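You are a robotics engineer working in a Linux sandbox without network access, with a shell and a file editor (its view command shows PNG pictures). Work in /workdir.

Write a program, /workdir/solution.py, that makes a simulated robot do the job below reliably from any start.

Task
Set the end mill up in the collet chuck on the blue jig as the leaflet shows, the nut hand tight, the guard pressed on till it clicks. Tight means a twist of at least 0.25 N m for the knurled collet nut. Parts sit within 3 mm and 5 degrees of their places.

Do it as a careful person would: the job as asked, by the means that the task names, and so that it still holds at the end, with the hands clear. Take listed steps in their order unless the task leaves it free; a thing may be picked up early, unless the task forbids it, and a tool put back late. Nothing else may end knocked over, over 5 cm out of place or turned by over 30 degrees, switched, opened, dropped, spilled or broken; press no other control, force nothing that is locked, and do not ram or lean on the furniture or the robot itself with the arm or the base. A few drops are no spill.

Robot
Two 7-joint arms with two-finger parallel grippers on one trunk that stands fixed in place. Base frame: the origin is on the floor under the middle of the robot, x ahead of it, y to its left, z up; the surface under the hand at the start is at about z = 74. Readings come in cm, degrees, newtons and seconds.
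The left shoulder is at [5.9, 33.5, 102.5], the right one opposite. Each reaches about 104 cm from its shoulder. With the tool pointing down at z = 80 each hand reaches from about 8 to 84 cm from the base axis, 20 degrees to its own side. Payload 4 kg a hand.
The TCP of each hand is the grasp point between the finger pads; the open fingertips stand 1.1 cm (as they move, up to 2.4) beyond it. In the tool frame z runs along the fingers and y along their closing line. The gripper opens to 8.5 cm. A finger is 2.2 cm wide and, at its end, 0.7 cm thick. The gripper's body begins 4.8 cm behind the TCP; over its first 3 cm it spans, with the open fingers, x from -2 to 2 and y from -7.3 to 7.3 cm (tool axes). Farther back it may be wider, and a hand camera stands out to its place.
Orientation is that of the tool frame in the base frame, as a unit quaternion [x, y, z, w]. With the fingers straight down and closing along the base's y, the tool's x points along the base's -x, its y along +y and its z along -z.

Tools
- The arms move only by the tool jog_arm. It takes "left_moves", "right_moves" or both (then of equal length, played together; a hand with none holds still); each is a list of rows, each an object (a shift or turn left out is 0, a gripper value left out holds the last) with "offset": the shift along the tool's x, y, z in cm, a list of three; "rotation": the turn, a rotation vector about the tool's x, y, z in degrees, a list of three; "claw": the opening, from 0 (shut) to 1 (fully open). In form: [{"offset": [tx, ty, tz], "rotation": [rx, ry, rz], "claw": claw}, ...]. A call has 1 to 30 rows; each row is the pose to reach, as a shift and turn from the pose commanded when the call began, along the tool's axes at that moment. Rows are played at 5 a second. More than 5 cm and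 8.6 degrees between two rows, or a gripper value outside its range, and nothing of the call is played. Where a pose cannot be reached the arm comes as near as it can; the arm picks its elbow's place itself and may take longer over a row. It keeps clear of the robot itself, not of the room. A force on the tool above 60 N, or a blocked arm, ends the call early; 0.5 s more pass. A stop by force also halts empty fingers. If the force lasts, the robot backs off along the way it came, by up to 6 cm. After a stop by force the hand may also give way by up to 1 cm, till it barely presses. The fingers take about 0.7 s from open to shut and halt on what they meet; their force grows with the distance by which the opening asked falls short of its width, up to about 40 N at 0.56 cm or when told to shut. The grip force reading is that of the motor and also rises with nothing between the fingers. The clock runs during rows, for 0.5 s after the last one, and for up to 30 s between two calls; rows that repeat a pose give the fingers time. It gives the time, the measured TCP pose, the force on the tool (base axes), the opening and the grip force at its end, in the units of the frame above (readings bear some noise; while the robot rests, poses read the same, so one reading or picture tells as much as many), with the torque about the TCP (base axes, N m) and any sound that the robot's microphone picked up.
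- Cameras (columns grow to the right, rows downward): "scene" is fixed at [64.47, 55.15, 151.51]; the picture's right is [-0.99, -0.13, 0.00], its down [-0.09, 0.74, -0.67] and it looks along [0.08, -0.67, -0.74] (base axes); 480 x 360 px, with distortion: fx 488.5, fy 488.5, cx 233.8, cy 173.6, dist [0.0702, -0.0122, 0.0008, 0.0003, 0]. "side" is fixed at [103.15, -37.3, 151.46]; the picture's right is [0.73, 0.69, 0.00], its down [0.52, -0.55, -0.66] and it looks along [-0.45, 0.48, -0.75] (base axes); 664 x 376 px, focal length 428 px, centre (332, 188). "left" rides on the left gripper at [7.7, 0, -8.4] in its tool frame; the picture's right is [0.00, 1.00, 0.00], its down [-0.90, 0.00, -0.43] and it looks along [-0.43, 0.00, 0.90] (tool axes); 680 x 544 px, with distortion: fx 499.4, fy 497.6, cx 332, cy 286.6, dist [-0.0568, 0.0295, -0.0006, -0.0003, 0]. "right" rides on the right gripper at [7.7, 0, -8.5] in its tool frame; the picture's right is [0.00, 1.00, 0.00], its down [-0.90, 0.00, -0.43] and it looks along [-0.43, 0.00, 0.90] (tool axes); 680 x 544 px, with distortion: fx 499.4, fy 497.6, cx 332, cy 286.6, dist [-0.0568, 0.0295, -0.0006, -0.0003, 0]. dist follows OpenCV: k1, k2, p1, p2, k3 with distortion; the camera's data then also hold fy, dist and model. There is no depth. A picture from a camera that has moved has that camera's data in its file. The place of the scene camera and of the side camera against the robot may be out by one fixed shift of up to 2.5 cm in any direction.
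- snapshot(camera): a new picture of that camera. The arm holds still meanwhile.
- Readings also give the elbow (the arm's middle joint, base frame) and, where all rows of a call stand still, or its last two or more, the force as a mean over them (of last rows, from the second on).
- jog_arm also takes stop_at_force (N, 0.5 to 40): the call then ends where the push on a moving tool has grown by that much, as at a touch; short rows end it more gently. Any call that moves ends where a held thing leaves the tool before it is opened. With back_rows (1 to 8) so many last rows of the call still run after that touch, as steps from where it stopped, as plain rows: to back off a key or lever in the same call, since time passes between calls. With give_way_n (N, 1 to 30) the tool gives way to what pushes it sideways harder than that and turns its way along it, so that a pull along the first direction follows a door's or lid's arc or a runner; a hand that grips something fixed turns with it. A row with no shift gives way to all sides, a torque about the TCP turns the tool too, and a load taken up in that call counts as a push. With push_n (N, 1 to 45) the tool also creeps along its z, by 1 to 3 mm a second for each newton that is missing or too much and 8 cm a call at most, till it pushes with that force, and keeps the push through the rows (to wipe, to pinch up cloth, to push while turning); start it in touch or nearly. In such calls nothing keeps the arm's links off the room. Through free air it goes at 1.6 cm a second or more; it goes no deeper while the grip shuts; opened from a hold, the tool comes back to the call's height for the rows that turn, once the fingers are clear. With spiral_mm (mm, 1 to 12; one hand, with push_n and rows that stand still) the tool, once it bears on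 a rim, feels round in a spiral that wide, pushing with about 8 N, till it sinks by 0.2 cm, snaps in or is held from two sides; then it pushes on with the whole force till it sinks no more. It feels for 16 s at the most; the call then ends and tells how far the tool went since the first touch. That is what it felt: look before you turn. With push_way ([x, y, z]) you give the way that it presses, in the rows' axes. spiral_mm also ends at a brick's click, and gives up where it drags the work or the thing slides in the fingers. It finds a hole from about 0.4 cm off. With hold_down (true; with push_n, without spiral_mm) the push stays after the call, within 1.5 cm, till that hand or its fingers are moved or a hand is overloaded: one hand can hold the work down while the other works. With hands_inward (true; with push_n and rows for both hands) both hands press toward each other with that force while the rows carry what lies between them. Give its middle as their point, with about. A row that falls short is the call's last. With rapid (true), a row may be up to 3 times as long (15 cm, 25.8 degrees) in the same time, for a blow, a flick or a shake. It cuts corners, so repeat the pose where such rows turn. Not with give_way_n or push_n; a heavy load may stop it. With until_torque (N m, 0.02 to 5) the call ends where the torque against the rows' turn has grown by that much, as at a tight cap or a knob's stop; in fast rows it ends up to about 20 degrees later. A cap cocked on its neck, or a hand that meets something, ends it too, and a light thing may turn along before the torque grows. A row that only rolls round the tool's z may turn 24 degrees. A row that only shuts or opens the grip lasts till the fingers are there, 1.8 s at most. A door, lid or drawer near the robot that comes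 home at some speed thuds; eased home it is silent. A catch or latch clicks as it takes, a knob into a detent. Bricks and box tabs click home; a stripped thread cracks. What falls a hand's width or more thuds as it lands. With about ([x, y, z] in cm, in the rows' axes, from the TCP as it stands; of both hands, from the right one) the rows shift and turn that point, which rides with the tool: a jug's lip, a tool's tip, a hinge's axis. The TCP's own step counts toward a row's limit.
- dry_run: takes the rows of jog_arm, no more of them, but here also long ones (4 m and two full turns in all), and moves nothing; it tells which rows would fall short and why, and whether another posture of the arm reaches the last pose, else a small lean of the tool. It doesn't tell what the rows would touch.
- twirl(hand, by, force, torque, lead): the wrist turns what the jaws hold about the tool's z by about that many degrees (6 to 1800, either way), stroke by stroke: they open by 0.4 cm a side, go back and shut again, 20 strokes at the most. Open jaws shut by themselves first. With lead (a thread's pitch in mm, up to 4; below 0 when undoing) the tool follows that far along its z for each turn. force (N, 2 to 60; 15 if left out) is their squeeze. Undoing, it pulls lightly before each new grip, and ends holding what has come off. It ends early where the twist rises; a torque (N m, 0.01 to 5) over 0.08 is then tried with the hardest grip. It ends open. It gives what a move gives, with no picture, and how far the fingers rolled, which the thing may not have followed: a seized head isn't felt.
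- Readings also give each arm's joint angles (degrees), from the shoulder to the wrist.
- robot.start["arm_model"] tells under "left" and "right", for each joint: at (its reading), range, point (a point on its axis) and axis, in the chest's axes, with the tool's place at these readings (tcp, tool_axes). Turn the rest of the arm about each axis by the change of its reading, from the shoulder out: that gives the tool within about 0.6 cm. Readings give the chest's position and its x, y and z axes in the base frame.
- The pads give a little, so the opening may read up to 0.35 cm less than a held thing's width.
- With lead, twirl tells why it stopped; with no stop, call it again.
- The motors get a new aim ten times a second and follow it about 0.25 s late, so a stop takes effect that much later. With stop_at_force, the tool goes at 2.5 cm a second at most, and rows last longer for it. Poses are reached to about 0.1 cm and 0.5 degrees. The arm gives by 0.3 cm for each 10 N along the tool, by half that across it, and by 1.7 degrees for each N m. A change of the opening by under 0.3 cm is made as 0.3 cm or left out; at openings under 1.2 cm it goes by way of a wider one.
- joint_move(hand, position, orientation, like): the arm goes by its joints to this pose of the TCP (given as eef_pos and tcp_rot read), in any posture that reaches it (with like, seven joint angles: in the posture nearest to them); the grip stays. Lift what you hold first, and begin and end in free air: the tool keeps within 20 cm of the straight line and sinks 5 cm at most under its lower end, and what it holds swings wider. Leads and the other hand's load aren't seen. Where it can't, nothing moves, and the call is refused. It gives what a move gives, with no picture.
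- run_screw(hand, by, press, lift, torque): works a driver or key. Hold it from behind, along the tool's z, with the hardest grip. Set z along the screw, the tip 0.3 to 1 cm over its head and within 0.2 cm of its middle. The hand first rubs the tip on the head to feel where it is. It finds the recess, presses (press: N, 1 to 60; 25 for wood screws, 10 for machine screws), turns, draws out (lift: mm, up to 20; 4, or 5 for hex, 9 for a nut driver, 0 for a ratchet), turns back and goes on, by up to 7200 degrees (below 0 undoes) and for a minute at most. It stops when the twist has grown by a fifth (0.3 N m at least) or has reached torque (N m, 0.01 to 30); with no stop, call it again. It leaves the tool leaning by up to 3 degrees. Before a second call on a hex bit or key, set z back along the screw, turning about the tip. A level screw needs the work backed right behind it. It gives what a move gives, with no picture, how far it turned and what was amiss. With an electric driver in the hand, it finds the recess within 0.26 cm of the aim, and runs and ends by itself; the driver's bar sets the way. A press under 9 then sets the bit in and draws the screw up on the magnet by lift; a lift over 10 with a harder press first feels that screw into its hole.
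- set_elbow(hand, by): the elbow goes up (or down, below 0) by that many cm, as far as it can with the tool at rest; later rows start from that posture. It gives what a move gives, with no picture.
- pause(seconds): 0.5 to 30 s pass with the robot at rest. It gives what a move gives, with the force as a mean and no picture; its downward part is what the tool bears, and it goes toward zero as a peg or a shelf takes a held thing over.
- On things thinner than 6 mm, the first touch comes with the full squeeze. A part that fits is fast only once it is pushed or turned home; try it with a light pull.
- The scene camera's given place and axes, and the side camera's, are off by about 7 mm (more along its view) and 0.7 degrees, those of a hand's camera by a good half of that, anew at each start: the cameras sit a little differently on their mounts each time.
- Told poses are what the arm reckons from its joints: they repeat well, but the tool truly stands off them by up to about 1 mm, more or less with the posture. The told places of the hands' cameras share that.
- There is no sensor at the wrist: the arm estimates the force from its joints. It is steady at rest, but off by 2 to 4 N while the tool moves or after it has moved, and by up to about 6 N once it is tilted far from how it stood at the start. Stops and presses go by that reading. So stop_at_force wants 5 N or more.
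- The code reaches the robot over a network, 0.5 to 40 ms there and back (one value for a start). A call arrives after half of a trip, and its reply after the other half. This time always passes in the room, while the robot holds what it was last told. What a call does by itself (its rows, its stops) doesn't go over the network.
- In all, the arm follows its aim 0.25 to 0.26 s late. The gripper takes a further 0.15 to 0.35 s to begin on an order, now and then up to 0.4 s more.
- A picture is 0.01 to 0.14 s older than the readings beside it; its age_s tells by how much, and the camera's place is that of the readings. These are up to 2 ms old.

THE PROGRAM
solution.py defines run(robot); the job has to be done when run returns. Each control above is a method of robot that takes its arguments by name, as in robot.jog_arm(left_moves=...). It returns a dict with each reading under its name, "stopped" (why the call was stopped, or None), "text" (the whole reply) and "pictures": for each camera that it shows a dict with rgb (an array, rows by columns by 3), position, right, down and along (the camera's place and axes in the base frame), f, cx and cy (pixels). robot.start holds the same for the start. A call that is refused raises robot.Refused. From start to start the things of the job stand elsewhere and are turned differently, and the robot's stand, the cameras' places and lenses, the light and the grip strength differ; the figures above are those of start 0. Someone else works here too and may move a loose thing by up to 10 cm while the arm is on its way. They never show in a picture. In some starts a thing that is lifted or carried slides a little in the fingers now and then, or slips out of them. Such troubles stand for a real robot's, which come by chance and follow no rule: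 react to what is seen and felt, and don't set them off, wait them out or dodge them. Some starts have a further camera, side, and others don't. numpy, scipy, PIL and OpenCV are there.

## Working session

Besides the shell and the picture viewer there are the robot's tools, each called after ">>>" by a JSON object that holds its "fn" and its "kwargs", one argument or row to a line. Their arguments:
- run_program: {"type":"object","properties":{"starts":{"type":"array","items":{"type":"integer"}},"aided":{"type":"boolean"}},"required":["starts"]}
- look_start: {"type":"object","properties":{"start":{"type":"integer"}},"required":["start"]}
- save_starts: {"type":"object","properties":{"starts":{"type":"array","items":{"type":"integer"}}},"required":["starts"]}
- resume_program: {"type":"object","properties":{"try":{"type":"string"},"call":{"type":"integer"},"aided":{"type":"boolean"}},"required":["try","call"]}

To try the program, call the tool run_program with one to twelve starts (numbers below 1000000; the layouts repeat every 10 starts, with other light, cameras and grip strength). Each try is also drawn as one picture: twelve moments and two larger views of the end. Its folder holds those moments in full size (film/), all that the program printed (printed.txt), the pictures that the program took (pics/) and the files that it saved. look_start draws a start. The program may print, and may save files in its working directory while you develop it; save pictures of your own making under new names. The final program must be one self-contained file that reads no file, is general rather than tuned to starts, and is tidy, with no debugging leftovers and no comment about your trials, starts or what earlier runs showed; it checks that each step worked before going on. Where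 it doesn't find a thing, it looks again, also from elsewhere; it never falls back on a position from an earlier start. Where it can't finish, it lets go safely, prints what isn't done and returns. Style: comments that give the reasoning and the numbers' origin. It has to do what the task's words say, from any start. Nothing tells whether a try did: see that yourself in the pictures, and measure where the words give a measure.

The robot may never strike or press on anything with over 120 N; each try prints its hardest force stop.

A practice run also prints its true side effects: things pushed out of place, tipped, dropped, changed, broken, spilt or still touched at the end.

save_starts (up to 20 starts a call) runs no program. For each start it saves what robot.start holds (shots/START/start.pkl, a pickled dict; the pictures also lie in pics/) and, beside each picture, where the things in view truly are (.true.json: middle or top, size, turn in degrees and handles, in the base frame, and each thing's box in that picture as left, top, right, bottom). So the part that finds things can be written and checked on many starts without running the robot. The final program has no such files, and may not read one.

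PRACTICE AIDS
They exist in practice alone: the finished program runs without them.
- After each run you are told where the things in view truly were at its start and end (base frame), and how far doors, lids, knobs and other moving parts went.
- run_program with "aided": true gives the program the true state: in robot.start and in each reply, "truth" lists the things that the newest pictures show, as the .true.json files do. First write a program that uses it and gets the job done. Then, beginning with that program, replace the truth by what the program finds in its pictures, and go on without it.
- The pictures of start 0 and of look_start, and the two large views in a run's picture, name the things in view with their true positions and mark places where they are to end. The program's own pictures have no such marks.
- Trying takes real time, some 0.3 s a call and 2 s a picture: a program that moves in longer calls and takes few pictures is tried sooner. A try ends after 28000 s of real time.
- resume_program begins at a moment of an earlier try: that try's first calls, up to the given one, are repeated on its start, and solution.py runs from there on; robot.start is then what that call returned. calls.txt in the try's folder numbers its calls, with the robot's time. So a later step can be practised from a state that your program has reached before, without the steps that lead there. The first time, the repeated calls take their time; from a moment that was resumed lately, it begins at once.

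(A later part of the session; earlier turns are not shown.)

```bash
cd /workdir && cat /tmp/m1.py; sed -i 's/02\[23\]/026/' /tmp/m1.py; ./py /tmp/m1.py; for s in 11 12 13 14 15 16 17 18 19; do echo "== $s"; grep -E '^\*\*|>>|lowered|pressed|inspected' runs/026_start$s/notes.txt | cut -c1-150 | grep -v 'torque against' | head -32; done
```

```text
from dv import *
for r in sorted(glob.glob('runs/02[23]_*')):
    L=pickle.load(open(r+'/log.pkl','rb')); last={}
    for i,(n,kw,rep) in enumerate(L):
        for t in rep.get('truth',[]):
            k=t['name'].split()[-1]
            if k in('stand','block') or k=='nut' and t['centre'][2]<76:
                if k in last and np.linalg.norm(np.subtract(t['centre'],last[k][1]))>1: print(r,k,last[k],i,t['centre'])
                last[k]=(i,t['centre'])
runs/026_start11 nut (129, [57.8, -5.0, 75.3]) 130 [58.8, -2.3, 75.3]
== 11
[52 152s] holder lowered @[73.05  2.   88.07] yaw -90.1 axis [ 0.1 -0.1] to go [ 0.01 -0.04  0.28] [-3.5  1.  -0.7]   T [73.0, 1.9, 81.9] -89.0 1 [75.
[59 165s] holder inspected 0.61 @[73.01  2.03 88.02] yaw -88.8 axis [-0.6  0.2] [-0.03 -0.01  0.13]   T [73.0, 2.0, 81.8] -89.0 0 [75.7, 88.0]
[81 212s] collet lowered @[73.01  1.99 89.5 ] yaw 80.3 axis [ 0.  -0.2] to go [-0.   -0.04 -0.09] [ 1.1  0.6 -3.3]   T [72.9, 2.0, 87.6] 2.0 2 [85.7, 
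[88 221s] collet inspected 0.70 @[73.02  1.99 88.98] yaw 0.0 axis [1.3 0.1] [ 0.02 -0.04  0.09]   T [73.0, 2.0, 87.1] 2.0 0 [85.2, 89.0]
[111 270s] mill lowered @[73.01  1.99 94.11] yaw -0.1 axis [-0.1 -0.2] to go [-0.02  0.01  0.21] [-0.9  0.9  2.9]   T [72.9, 2.0, 89.6] -76.0 0 [85.2,
[117 277s] mill inspected 0.47 @[73.01  2.03 94.12] yaw 0.0 axis [ 0.2 -0.4] [-0.01  0.04  0.13]   T [72.9, 2.0, 89.6] -76.0 0 [85.2, 94.1]
   >> 130 ['stopped in row 5 (right hand): the held thing left the tool']
** To put the nut in place: the nut slipped out of the fingers.
[167 398s] nut lowered @[73.03  1.96 89.87] yaw 49.8 axis [-0.1 -0. ] to go [ 0.02 -0.07  0.23] [-0.9 -1.2 -1.2]   T [73.0, 2.0, 88.5] -45.0 0 [87.2, 
[174 408s] nut inspected 0.79 @[73.04  2.   89.84] yaw 0.0 axis [-0.4 -0.2] [ 0.03 -0.03  0.1 ]   T [73.0, 2.0, 88.5] -45.0 0 [87.2, 89.8]
   >> 230 ['stopped in row 9 (right hand): the torque grew by the amount asked']
   >> 234 ['stopped in row 5 (right hand): the torque grew by the amount asked']
   >> 238 ['stopped in row 5 (right hand): the torque grew by the amount asked']
[246 562s] nut inspected 0.78 @[73.02  2.01 89.38] yaw 0.0 axis [-0.3 -0.3] [ 0.02 -0.02  0.08]   T [73.0, 2.0, 88.1] -73.0 0 [86.8, 89.4]
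[263 596s] guard lowered @[73.01  2.   94.67] yaw 0.0 axis [0.1 0.1] to go [-0.   -0.02  0.32] [-0.1  2.1  3.1]   T [73.0, 2.0, 92.8] -81.0 1 [91.0, 9
[270 605s] guard inspected 0.77 @[73.    2.02 94.65] yaw 0.0 axis [ 0.1 -0.3] [-0.01 -0.    0.21]   T [73.0, 2.0, 92.8] -81.0 0 [91.0, 94.6]
   >> 276 ['heard: snap']
[276 612s] guard pressed [ 0.05  0.11 -0.23] [-1.4 -1.1 15.1]   T [73.0, 2.1, 92.7] -81.0 1 [90.9, 94.5]
[283 619s] guard inspected 0.77 @[72.98  2.04 94.52] yaw 0.0 axis [ 0.1 -0.2] [-0.03  0.01  0.08]   T [72.9, 2.0, 92.7] -81.0 0 [90.9, 94.5]
** Done.
== 12
[52 166s] holder lowered @[72.96  1.93 88.06] yaw -90.0 axis [-0.   0.4] to go [-0.02 -0.07  0.28] [-2.  -1.4  0.3]   T [73.0, 2.0, 81.9] -90.0 0 [75.
[59 177s] holder inspected 0.62 @[72.96  2.08 88.  ] yaw 91.0 axis [-0.4  0.3] [-0.01  0.07  0.12]   T [73.0, 2.0, 81.8] -90.0 0 [75.7, 88.0]
[79 228s] collet lowered @[72.99  2.04 89.65] yaw -19.9 axis [ 0.1 -0.3] to go [ 0.03 -0.04  0.07] [0.4 0.3 0. ]   T [73.0, 2.1, 87.7] -116.0 3 [85.8,
[86 238s] collet inspected 0.66 @[72.94  1.96 88.97] yaw -179.9 axis [ 0.1 -0.2] [-0.02 -0.12  0.09]   T [73.0, 2.0, 87.1] -115.0 0 [85.2, 89.0]
[103 280s] mill lowered @[72.94  1.9  94.1 ] yaw 0.1 axis [-0.1 -0.1] to go [ 0.   -0.05  0.22] [-0.1  0.4  2.8]   T [73.0, 1.9, 89.7] -95.0 1 [85.2, 
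[109 288s] mill inspected 0.43 @[72.97  1.88 94.12] yaw -179.9 axis [ 0.5 -0.2] [ 0.03 -0.07  0.14]   T [72.9, 1.9, 89.6] -95.0 0 [85.2, 94.1]
   >> 127 ['stopped in row 15 (right hand): the force on the tool changed by as much as was asked']
[127 327s] nut lowered @[72.96  1.97 94.55] yaw 60.1 axis [-0.3 -0. ] to go [-0.   -0.11  4.92] [ 0.4 -0.3  0.2]   T [73.0, 2.1, 93.2] 3.0 1 [91.9, 94
   >> 132 ['stopped in row 16 (right hand): the force on the tool changed by as much as was asked']
[132 337s] nut lowered @[72.98  2.06 94.55] yaw 60.2 axis [0.1 0. ] to go [ 0.02 -0.01  4.93] [ 0.6 -1.6  0.1]   T [73.1, 2.2, 93.2] 3.0 1 [91.9, 94.6
[138 350s] nut lowered @[72.91  1.89 89.85] yaw 60.4 axis [-0.2  0. ] to go [-0.06 -0.04  0.22] [-2.  -1.6  2.8]   T [73.0, 2.0, 88.5] 3.0 0 [87.2, 89
[145 359s] nut inspected 0.76 @[72.97  1.99 89.82] yaw -179.9 axis [-0.8 -0.5] [ 0.   -0.09  0.09]   T [73.0, 2.0, 88.5] 3.0 0 [87.2, 89.8]
   >> 201 ['stopped in row 6 (right hand): the torque grew by the amount asked']
   >> 205 ['stopped in row 3 (right hand): the torque grew by the amount asked']
   >> 209 ['stopped in row 7 (right hand): the torque grew by the amount asked']
[217 514s] nut inspected 0.77 @[72.96  1.99 89.36] yaw -179.9 axis [-0.5 -0.3] [-0.01 -0.08  0.08]   T [73.0, 2.0, 88.1] -24.0 0 [86.8, 89.4]
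[234 552s] guard lowered @[72.96  1.88 94.6 ] yaw 0.1 axis [-0.1 -0. ] to go [-0.02 -0.    0.27] [-0.4  0.   3.5]   T [73.1, 2.0, 92.8] -95.0 1 [91.0,
[241 562s] guard inspected 0.74 @[72.86  1.95 94.64] yaw -179.9 axis [-1.1 -1.5] [-0.12  0.07  0.21]   T [72.9, 2.0, 92.8] -95.0 0 [91.0, 94.6]
   >> 247 ['heard: snap']
[247 571s] guard pressed [ 0.12  0.09 -0.17] [-1.1 -4.  16.8]   T [73.1, 2.1, 92.7] -95.0 1 [90.9, 94.5]
[254 579s] guard inspected 0.74 @[72.88  1.96 94.51] yaw -179.9 axis [-1.1 -1.6] [-0.09  0.08  0.08]   T [73.0, 2.0, 92.7] -95.0 0 [90.9, 94.5]
** Done.
== 13
[51 162s] holder lowered @[73.04  1.98 88.1 ] yaw -90.3 axis [-0.  0.] to go [ 0.01 -0.06  0.26] [-1.3  1.  -1.1]   T [73.0, 1.9, 81.9] -89.0 1 [75.7,
[58 172s] holder inspected 0.70 @[73.03  2.   88.03] yaw 91.0 axis [-0.3 -0.1] [-0.01 -0.03  0.09]   T [73.0, 1.9, 81.8] -89.0 0 [75.7, 88.0]
[80 217s] collet lowered @[73.06  1.99 89.67] yaw -10.1 axis [-0.1  0.1] to go [ 0.03 -0.01  0.03] [-0.5 -0.3  0.8]   T [73.0, 2.0, 87.7] -109.0 2 [85
[87 226s] collet inspected 0.74 @[73.06  1.93 89.02] yaw 179.8 axis [1.1 0.1] [ 0.03 -0.07  0.08]   T [73.0, 1.9, 87.1] -104.0 0 [85.2, 89.0]
[104 268s] mill lowered @[73.04  2.01 94.2 ] yaw -0.0 axis [ 0.1 -0.2] to go [-0.02  0.08  0.26] [-3.1  2.   4.2]   T [73.1, 1.8, 89.7] -99.0 0 [85.2,
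[110 277s] mill inspected 0.51 @[73.05  1.91 94.11] yaw 179.8 axis [-1.2 -0.1] [-0.01 -0.02  0.07]   T [73.0, 1.9, 89.6] -99.0 0 [85.2, 94.1]
[126 338s] nut lowered @[73.    2.04 89.99] yaw 9.8 axis [-0.2  0.3] to go [-0.03  0.04  0.3 ] [-0.7  0.8  2.9]   T [73.0, 2.0, 88.6] -105.0 0 [87.2, 
[133 347s] nut inspected 0.81 @[73.04  1.98 89.88] yaw 179.8 axis [-0.4 -0.2] [ 0.01 -0.02  0.09]   T [73.0, 2.0, 88.5] -105.0 0 [87.2, 89.8]
   >> 189 ['stopped in row 8 (right hand): the torque grew by the amount asked']
   >> 193 ['stopped in row 3 (right hand): the torque grew by the amount asked']
   >> 197 ['stopped in row 3 (right hand): the torque grew by the amount asked']
[205 496s] nut inspected 0.82 @[73.03  1.95 89.42] yaw 179.8 axis [-0.4 -0.2] [ 0.   -0.04  0.08]   T [73.0, 1.9, 88.1] -131.0 0 [86.8, 89.4]
[222 532s] guard lowered @[73.11  1.92 94.65] yaw 9.9 axis [-0.  -0.2] to go [0.06 0.01 0.26] [-1.9  1.1  4.4]   T [73.1, 1.8, 92.8] -89.0 0 [91.0, 94
[229 541s] guard inspected 0.81 @[73.04  1.93 94.68] yaw 179.8 axis [-0.2 -0.4] [-0.01  0.02  0.19]   T [73.0, 1.9, 92.8] -88.0 0 [91.0, 94.6]
   >> 235 ['heard: snap']
[235 549s] guard pressed [ 0.08  0.05 -0.22] [-1.8 -0.9 15.1]   T [73.1, 1.9, 92.7] -88.0 1 [90.9, 94.5]
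[242 558s] guard inspected 0.79 @[73.    1.93 94.56] yaw 179.8 axis [-0.2 -0.4] [-0.04  0.02  0.07]   T [73.0, 1.9, 92.7] -88.0 0 [90.9, 94.5]
** Done.
== 14
[55 164s] holder lowered @[73.02  1.92 88.08] yaw 89.9 axis [0.2 0.1] to go [-0.02 -0.01  0.25] [ 1.4 -1.3  0.4]   T [73.0, 1.9, 81.9] -90.0 0 [75.7, 
[62 173s] holder inspected 0.66 @[73.06  1.94 88.01] yaw 90.7 axis [-0.2  0.2] [0.02 0.01 0.09]   T [73.0, 2.0, 81.8] -90.0 0 [75.7, 88.0]
[85 218s] collet lowered @[73.09  1.96 89.7 ] yaw -20.0 axis [-0.2  0. ] to go [0.03 0.02 0.08] [-0.3 -1.7 -0.6]   T [73.1, 2.0, 87.8] -118.0 2 [85.9,
[92 227s] collet inspected 0.73 @[73.1   1.89 89.  ] yaw 180.0 axis [1.1 0.1] [ 0.04 -0.05  0.08]   T [73.0, 2.0, 87.1] -117.0 0 [85.2, 89.0]
[109 264s] mill lowered @[73.15  1.92 94.2 ] yaw 0.0 axis [-0.4  0.1] to go [0.05 0.04 0.28] [-0.7 -0.2  2.8]   T [73.1, 1.9, 89.6] -98.0 0 [85.2, 94.
[115 273s] mill inspected 0.48 @[73.13  1.83 94.1 ] yaw 180.0 axis [-0.1 -0.1] [ 0.04 -0.05  0.08]   T [73.1, 1.9, 89.6] -98.0 0 [85.2, 94.1]
[131 310s] nut lowered @[73.02  1.91 89.95] yaw 60.1 axis [-0.1  0. ] to go [-0.05 -0.03  0.28] [-1.6 -0.6  1.5]   T [73.0, 2.0, 88.5] -14.0 0 [87.2, 
[138 319s] nut inspected 0.80 @[73.06  1.91 89.88] yaw 180.0 axis [-0.4 -0.1] [ 0.   -0.03  0.11]   T [73.0, 2.0, 88.5] -14.0 0 [87.2, 89.8]
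   >> 146 ['stopped in row 9 (right hand): the torque grew by the amount asked']
   >> 178 ['stopped in row 15 (right hand): the torque grew by the amount asked']
   >> 194 ['stopped in row 12 (right hand): the torque grew by the amount asked']
   >> 198 ['stopped in row 3 (right hand): the torque grew by the amount asked']
   >> 202 ['stopped in row 4 (right hand): the torque grew by the amount asked']
[210 493s] nut inspected 0.79 @[73.03  1.94 89.42] yaw 180.0 axis [-0.4  0. ] [-0.03  0.    0.09]   T [73.0, 2.0, 88.1] -34.0 0 [86.8, 89.4]
   >> REFUSED joint_move it found no way there; nothing moved
[229 534s] guard lowered @[73.15  1.83 94.68] yaw -10.1 axis [-0.1 -0.4] to go [ 0.02 -0.01  0.31] [-1.2  1.8  3.3]   T [73.1, 2.0, 92.8] -108.0 0 [91
   >> 230 ['heard: snap']
[236 544s] guard inspected 0.77 @[73.09  1.9  94.68] yaw 180.0 axis [-0.  -0.1] [-0.04  0.06  0.21]   T [73.1, 2.0, 92.8] -109.0 0 [91.0, 94.6]
[242 552s] guard pressed [ 0.08  0.1  -0.16] [-1.6 -0.5 16.7]   T [73.2, 2.0, 92.8] -109.0 1 [91.0, 94.6]
[249 560s] guard inspected 0.77 @[73.11  1.93 94.68] yaw 180.0 axis [-0.2 -0.2] [-0.03  0.1   0.21]   T [73.1, 2.0, 92.8] -109.0 0 [91.0, 94.6]
** Done.
== 15
[51 165s] holder lowered @[72.96  1.91 88.09] yaw -90.2 axis [0.1 0.3] to go [ 0.03 -0.05  0.22] [-1.2  2.2 -3.6]   T [73.0, 2.0, 81.9] -90.0 0 [75.7,
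[58 175s] holder inspected 0.74 @[72.97  2.03 88.05] yaw -89.4 axis [-0.1  0.3] [0.04 0.07 0.07]   T [73.0, 2.0, 81.8] -90.0 0 [75.7, 88.0]
[80 218s] collet lowered @[73.    1.97 89.79] yaw 60.1 axis [-0.   0.1] to go [ 0.02 -0.05  0.11] [-1.   1.9  1.4]   T [73.1, 1.9, 87.8] 0.0 1 [85.9, 
[87 227s] collet inspected 0.66 @[72.9   1.92 89.09] yaw -0.0 axis [1.3 0.5] [-0.07 -0.1   0.11]   T [73.0, 2.0, 87.1] 0.0 0 [85.2, 89.0]
[104 270s] mill lowered @[72.95  1.93 93.92] yaw 10.3 axis [0.2 0.4] to go [ 0.05  0.01 -0.05] [0.1 0.8 1.8]   T [73.0, 1.9, 89.7] -50.0 1 [85.2, 94.1
[110 279s] mill inspected 0.47 @[72.93  1.83 94.17] yaw -0.0 axis [-0.5 -0.6] [ 0.03 -0.09  0.09]   T [73.0, 1.9, 89.6] -50.0 0 [85.2, 94.1]
[130 334s] nut lowered @[73.    1.94 90.01] yaw 59.7 axis [0.  0.3] to go [ 0.03 -0.09  0.28] [-1.9 -1.   3.3]   T [73.0, 2.0, 88.5] -47.0 0 [87.2, 89
[137 343s] nut inspected 0.78 @[72.91  1.94 89.94] yaw -0.0 axis [-0.4 -0.3] [-0.06 -0.09  0.11]   T [73.0, 2.0, 88.5] -47.0 0 [87.2, 89.8]
   >> 165 ['stopped in row 15 (right hand): the torque grew by the amount asked']
   >> 173 ['stopped in row 5 (right hand): the torque grew by the amount asked']
   >> 197 ['stopped in row 14 (right hand): the torque grew by the amount asked']
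   >> 201 ['stopped in row 4 (right hand): the torque grew by the amount asked']
   >> 209 ['stopped in row 4 (right hand): the torque grew by the amount asked']
[217 520s] nut inspected 0.77 @[72.93  1.94 89.46] yaw -0.0 axis [-0.5 -0.4] [-0.05 -0.08  0.08]   T [73.0, 2.0, 88.1] -67.0 0 [86.8, 89.4]
[234 558s] guard lowered @[72.95  1.82 94.62] yaw 10.0 axis [-0.3  0.1] to go [ 0.02 -0.02  0.2 ] [-1.1  1.1  4.5]   T [73.0, 1.9, 92.8] -51.0 0 [91.0
[241 566s] guard inspected 0.79 @[72.94  1.87 94.74] yaw -0.0 axis [-0.1 -0.1] [0.   0.04 0.21]   T [73.0, 1.9, 92.8] -51.0 0 [91.0, 94.6]
   >> 247 ['heard: snap']
[247 574s] guard pressed [ 0.06  0.07 -0.29] [-2.3 -0.3 16.7]   T [73.1, 2.0, 92.7] -50.0 1 [90.9, 94.5]
[254 582s] guard inspected 0.80 @[72.92  1.89 94.62] yaw -0.0 axis [-0. -0.] [-0.01  0.06  0.09]   T [73.0, 1.9, 92.7] -50.0 0 [90.9, 94.5]
** Done.
== 16
[51 171s] holder lowered @[73.08  1.97 88.08] yaw -90.1 axis [-0.1  0.2] to go [-0.01  0.06  0.23] [-2.8 -0.1 -2.3]   T [73.0, 1.9, 81.9] -89.0 1 [75.
[58 181s] holder inspected 0.65 @[73.07  1.94 88.05] yaw 90.9 axis [-0.4  0.4] [-0.02  0.02  0.1 ]   T [73.0, 2.0, 81.8] -89.0 0 [75.7, 88.0]
[80 231s] collet lowered @[73.08  1.98 89.64] yaw 90.2 axis [-0.1  0.1] to go [ 0.02  0.04 -0.01] [0.1 0.1 0.2]   T [73.0, 2.0, 87.6] 3.0 3 [85.7, 89.
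[87 240s] collet inspected 0.69 @[73.08  1.84 89.05] yaw -180.0 axis [0.9 0.4] [ 0.02 -0.1   0.1 ]   T [73.0, 1.9, 87.1] 3.0 0 [85.2, 89.0]
[107 287s] mill lowered @[73.07  1.84 94.16] yaw 9.8 axis [ 0.2 -0.2] to go [-0.01  0.    0.21] [-0.2 -1.5  3.7]   T [73.0, 1.9, 89.7] -77.0 1 [85.2, 
[113 294s] mill inspected 0.51 @[73.01  1.94 94.15] yaw -180.0 axis [-0.1 -0.1] [-0.07  0.1   0.1 ]   T [72.9, 2.0, 89.6] -77.0 0 [85.2, 94.1]
   >> 132 ['stopped in row 7 (right hand): the force on the tool changed by as much as was asked']
[132 343s] nut lowered @[73.01  1.87 89.93] yaw 50.3 axis [-0.1  0.1] to go [-0.05 -0.07  0.23] [ 0.3 -1.3 -1. ]   T [73.0, 2.0, 88.5] -55.0 0 [87.2, 
[139 353s] nut inspected 0.76 @[73.09  1.94 89.9 ] yaw -180.0 axis [-0.5 -0.3] [0.02 0.   0.1 ]   T [73.0, 2.0, 88.5] -55.0 0 [87.2, 89.8]
   >> 195 ['stopped in row 5 (right hand): the torque grew by the amount asked']
   >> 199 ['stopped in row 6 (right hand): the torque grew by the amount asked']
   >> 203 ['stopped in row 6 (right hand): the torque grew by the amount asked']
[211 509s] nut inspected 0.77 @[73.08  1.88 89.44] yaw -180.0 axis [-0.4 -0.2] [ 0.02 -0.05  0.09]   T [73.0, 2.0, 88.1] -82.0 0 [86.8, 89.4]
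[228 548s] guard lowered @[73.04  1.94 94.66] yaw 10.4 axis [-0.4 -0.1] to go [0.03 0.   0.26] [ 0.1 -0.8  3.6]   T [73.0, 2.1, 92.8] -77.0 0 [91.0, 9
   >> 229 ['heard: snap']
[235 557s] guard inspected 0.80 @[73.07  1.95 94.71] yaw -180.0 axis [-0.1 -0.4] [0.06 0.01 0.21]   T [73.0, 2.0, 92.8] -77.0 0 [91.0, 94.6]
[241 566s] guard pressed [ 0.09  0.08 -0.13] [-1.4 -2.4 16.9]   T [73.1, 2.1, 92.8] -77.0 1 [91.0, 94.6]
[248 574s] guard inspected 0.79 @[73.06  1.95 94.71] yaw -180.0 axis [-0.1 -0.3] [0.06 0.01 0.22]   T [73.0, 2.0, 92.8] -77.0 0 [91.0, 94.6]
** Done.
== 17
[52 157s] holder lowered @[73.02  1.89 88.12] yaw -90.2 axis [-0.2  0.3] to go [-0.05 -0.05  0.28] [-0.8 -1.2  1.4]   T [73.0, 1.9, 81.9] -88.0 0 [75.
[59 167s] holder inspected 0.67 @[73.02  1.9  88.07] yaw -87.7 axis [-0. -0.] [-0.04 -0.04  0.13]   T [73.0, 1.9, 81.8] -89.0 0 [75.7, 88.0]
[81 209s] collet lowered @[73.05  1.88 89.67] yaw 69.9 axis [-0.2  0. ] to go [ 0.03 -0.01  0.03] [ 1.2 -0.4  1.4]   T [72.9, 2.0, 87.8] 6.0 1 [85.9, 
[88 218s] collet inspected 0.71 @[73.09  1.82 89.02] yaw -0.1 axis [ 0.7 -0.2] [ 0.06 -0.07  0.08]   T [73.0, 1.9, 87.1] 3.0 0 [85.2, 89.0]
[105 254s] mill lowered @[73.11  1.86 94.2 ] yaw 10.0 axis [-0.4 -0.3] to go [0.02 0.04 0.26] [-2.2  0.4  3.3]   T [73.0, 2.0, 89.6] -54.0 0 [85.2, 94
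[111 262s] mill inspected 0.43 @[73.08  1.89 94.11] yaw -0.1 axis [-0.4  0.6] [-0.01  0.06  0.06]   T [73.0, 2.0, 89.6] -54.0 0 [85.2, 94.1]
[131 305s] nut lowered @[73.06  1.88 90.  ] yaw -10.0 axis [-0.1 -0. ] to go [ 0.04 -0.01  0.31] [-1.7 -2.5  3. ]   T [73.0, 2.0, 88.5] -137.0 0 [87.2
   >> REFUSED joint_move it found no way there; nothing moved
[140 321s] nut inspected 0.78 @[73.07  1.87 89.88] yaw -0.1 axis [-0.4 -0.2] [ 0.04 -0.03  0.09]   T [73.0, 2.0, 88.5] -137.0 0 [87.2, 89.8]
   >> 196 ['stopped in row 9 (right hand): the torque grew by the amount asked']
   >> 200 ['stopped in row 5 (right hand): the torque grew by the amount asked']
   >> 204 ['stopped in row 6 (right hand): the torque grew by the amount asked']
[212 475s] nut inspected 0.79 @[73.07  1.9  89.42] yaw -0.1 axis [-0.3 -0.2] [0.05 0.01 0.08]   T [73.0, 2.0, 88.1] -163.0 0 [86.8, 89.4]
[229 506s] guard lowered @[73.08  1.87 94.64] yaw 19.8 axis [-0.1 -0.1] to go [-0.   -0.01  0.25] [-3.5 -0.8  4.9]   T [73.0, 2.1, 92.8] -44.0 1 [91.0
[236 515s] guard inspected 0.78 @[73.09  1.91 94.7 ] yaw -0.1 axis [-0.1 -0.4] [0.01 0.02 0.21]   T [73.0, 2.0, 92.8] -44.0 0 [91.0, 94.6]
   >> 242 ['heard: snap']
[242 524s] guard pressed [ 0.05  0.06 -0.13] [-4.9 -3.4 17.2]   T [73.1, 2.1, 92.7] -44.0 1 [90.9, 94.5]
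[249 532s] guard inspected 0.79 @[73.03  1.89 94.58] yaw -0.1 axis [-0.1 -0.4] [-0.05  0.01  0.09]   T [73.0, 2.0, 92.7] -44.0 0 [90.9, 94.5]
** Done.
== 18
[52 157s] holder lowered @[73.03  2.03 88.03] yaw -90.0 axis [-0.  0.] to go [-0.02 -0.08  0.3 ] [ 1.5  1.5 -1.8]   T [73.0, 1.9, 81.9] -90.0 1 [75.7,
[59 166s] holder inspected 0.64 @[73.04  2.06 87.94] yaw 90.3 axis [-0.3 -0.1] [-0.01 -0.05  0.11]   T [73.0, 1.9, 81.8] -90.0 0 [75.7, 88.0]
[79 211s] collet lowered @[73.01  2.08 89.58] yaw -19.8 axis [ 0.  -0.2] to go [-0.03  0.02  0.05] [ 2.  -0.1  0.3]   T [72.9, 2.0, 87.8] -118.0 0 [85
[86 220s] collet inspected 0.67 @[72.96  2.07 88.92] yaw 179.9 axis [ 1.3 -0.2] [-0.08  0.01  0.09]   T [73.0, 2.0, 87.1] -119.0 0 [85.2, 89.0]
   >> 102 ['stopped in row 7 (right hand): the force on the tool changed by as much as was asked']
[102 264s] mill lowered @[72.94  2.09 97.83] yaw 0.0 axis [ 0.3 -0.2] to go [-0.02  0.02  3.99] [-0.5 -2.5  0.3]   T [72.8, 2.0, 93.4] -98.0 1 [89.0, 
   >> 107 ['stopped in row 7 (right hand): the force on the tool changed by as much as was asked']
[107 270s] mill lowered @[72.97  2.11 97.83] yaw -0.1 axis [-0.4 -0.1] to go [0.01 0.04 4.  ] [ 1.6 -0.3  0.1]   T [72.8, 2.1, 93.4] -98.0 1 [89.0, 97
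   >> 112 ['stopped in row 7 (right hand): the force on the tool changed by as much as was asked']
[112 277s] mill lowered @[72.99  1.94 97.8 ] yaw -0.2 axis [-0.   0.1] to go [0.02 0.02 3.97] [ 1.2 -0.3  1.5]   T [72.8, 1.9, 93.4] -98.0 1 [89.0, 97
   >> 117 ['stopped in row 7 (right hand): the force on the tool changed by as much as was asked']
[117 285s] mill lowered @[73.05  2.2  97.8 ] yaw -0.2 axis [-0.4 -0.1] to go [-0.    0.01  3.97] [ 0.5 -0.1 -2.3]   T [73.0, 2.2, 93.4] -98.0 0 [88.9,
   >> 122 ['stopped in row 7 (right hand): the force on the tool changed by as much as was asked']
[122 291s] mill lowered @[72.91  2.03 97.83] yaw 0.2 axis [-0.2 -0.1] to go [ 0.1  -0.02  4.  ] [0.8 0.2 0.2]   T [72.8, 2.0, 93.4] -98.0 1 [89.0, 97.
[128 300s] mill lowered @[73.13  2.03 94.03] yaw 0.1 axis [-0.2 -0.1] to go [0.04 0.04 0.2 ] [-0.1  0.1  2.2]   T [73.0, 2.0, 89.6] -98.0 0 [85.2, 94.
[134 307s] mill inspected 0.47 @[73.1   2.04 94.06] yaw 179.9 axis [ 0.2 -0.8] [ 0.14 -0.03  0.13]   T [73.0, 2.0, 89.6] -98.0 0 [85.2, 94.1]
[150 348s] nut lowered @[73.06  2.02 89.86] yaw 59.5 axis [0.  0.2] to go [ 0.02 -0.04  0.28] [0.3 0.2 2.3]   T [73.0, 2.0, 88.5] -24.0 0 [87.2, 89.8]
[157 356s] nut inspected 0.76 @[72.9   2.07 89.79] yaw 179.9 axis [-0.3 -0.6] [-0.14  0.01  0.1 ]   T [73.0, 2.0, 88.5] -24.0 0 [87.2, 89.8]
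   >> 217 ['stopped in row 3 (right hand): the torque grew by the amount asked']
   >> 221 ['stopped in row 6 (right hand): the torque grew by the amount asked']
   >> 225 ['stopped in row 4 (right hand): the torque grew by the amount asked']
[233 521s] nut inspected 0.79 @[73.06  2.09 89.31] yaw 179.9 axis [-0.4 -0.3] [0.02 0.02 0.08]   T [73.0, 2.0, 88.1] -48.0 0 [86.8, 89.4]
[250 560s] guard lowered @[73.08  2.04 94.6 ] yaw -10.2 axis [-0.2 -0.2] to go [-0.02 -0.01  0.31] [-0.2 -0.7  2.6]   T [73.1, 2.1, 92.8] -108.0 0 [91
[257 569s] guard inspected 0.80 @[73.1   2.02 94.59] yaw 179.9 axis [ 0.1 -0.3] [-0.   -0.02  0.2 ]   T [73.0, 2.0, 92.8] -109.0 0 [91.0, 94.6]
   >> 263 ['heard: snap', 'stopped in row 17 (right hand): the force on the tool changed by as much as was asked']
[263 577s] guard pressed [ 0.08  0.13 -0.09] [1.5 0.2 0.8]   T [73.1, 2.0, 92.7] -109.0 1 [90.9, 94.5]
[270 584s] guard inspected 0.80 @[73.08  1.99 94.46] yaw 179.9 axis [ 0.2 -0.4] [-0.03 -0.05  0.08]   T [73.0, 2.0, 92.7] -109.0 0 [90.9, 94.5]
** Done.
== 19
[52 154s] holder lowered @[73.05  1.93 88.17] yaw -90.3 axis [ 0.1 -0. ] to go [ 0.01 -0.08  0.29] [-2.1  1.1  0. ]   T [73.0, 2.0, 81.9] -90.0 1 [75.
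[59 166s] holder inspected 0.68 @[73.08  2.02 88.05] yaw -89.9 axis [-0.2 -0.1] [0.03 0.01 0.08]   T [73.0, 2.0, 81.8] -90.0 0 [75.7, 88.0]
[80 208s] collet lowered @[73.08  2.06 89.67] yaw -10.0 axis [0.  0.1] to go [ 0.    0.03 -0.01] [ 0.6 -1.5  1.1]   T [73.0, 1.9, 87.7] -116.0 0 [85.7
[87 217s] collet inspected 0.61 @[73.1   2.03 88.87] yaw -0.0 axis [ 0.7 -0.4] [ 0.02  0.01 -0.11]   T [73.0, 2.0, 87.1] -114.0 0 [85.2, 89.0]
[104 256s] mill lowered @[73.15  2.1  94.24] yaw -0.0 axis [0.2 0.1] to go [0.05 0.07 0.26] [-1.  -1.5  4.3]   T [73.1, 2.0, 89.6] -106.0 0 [85.2, 94.
[110 263s] mill inspected 0.43 @[73.12  1.99 94.14] yaw -0.1 axis [-1.5 -0.3] [ 0.02 -0.04  0.06]   T [73.1, 2.0, 89.6] -106.0 0 [85.2, 94.1]
[129 330s] nut lowered @[73.06  1.98 90.01] yaw 39.8 axis [-0.  -0.1] to go [-0.02 -0.04  0.28] [-0.6 -2.5  4.7]   T [73.0, 2.0, 88.5] -41.0 0 [87.2, 
[136 338s] nut inspected 0.74 @[72.95  1.98 89.93] yaw -0.1 axis [-0.5 -0.4] [-0.13 -0.04  0.1 ]   T [73.0, 2.0, 88.5] -41.0 0 [87.2, 89.8]
   >> 192 ['stopped in row 7 (right hand): the torque grew by the amount asked']
   >> 196 ['stopped in row 3 (right hand): the torque grew by the amount asked']
   >> 200 ['stopped in row 3 (right hand): the torque grew by the amount asked']
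[208 492s] nut inspected 0.75 @[72.92  1.93 89.46] yaw -0.1 axis [-0.4 -0.4] [-0.16 -0.1   0.09]   T [73.0, 1.9, 88.1] -64.0 0 [86.8, 89.4]
[225 532s] guard lowered @[73.15  2.03 94.68] yaw -0.1 axis [-0.1  0. ] to go [0.03 0.04 0.25] [-1.2 -2.3  4.4]   T [73.1, 2.1, 92.8] -105.0 1 [91.0, 
[232 541s] guard inspected 0.79 @[73.05  1.89 94.74] yaw -0.0 axis [-0.6 -0.4] [-0.06 -0.1   0.21]   T [73.1, 1.9, 92.8] -105.0 0 [91.0, 94.6]
   >> 238 ['heard: snap']
[238 549s] guard pressed [ 0.06  0.17 -0.28] [-1.7 -2.1 16.5]   T [73.1, 2.0, 92.7] -105.0 1 [90.9, 94.5]
[245 556s] guard inspected 0.79 @[73.1   1.93 94.61] yaw -0.0 axis [-0.3 -0.4] [-0.01 -0.07  0.09]   T [73.1, 2.0, 92.7] -105.0 0 [90.9, 94.5]
** Done.
```

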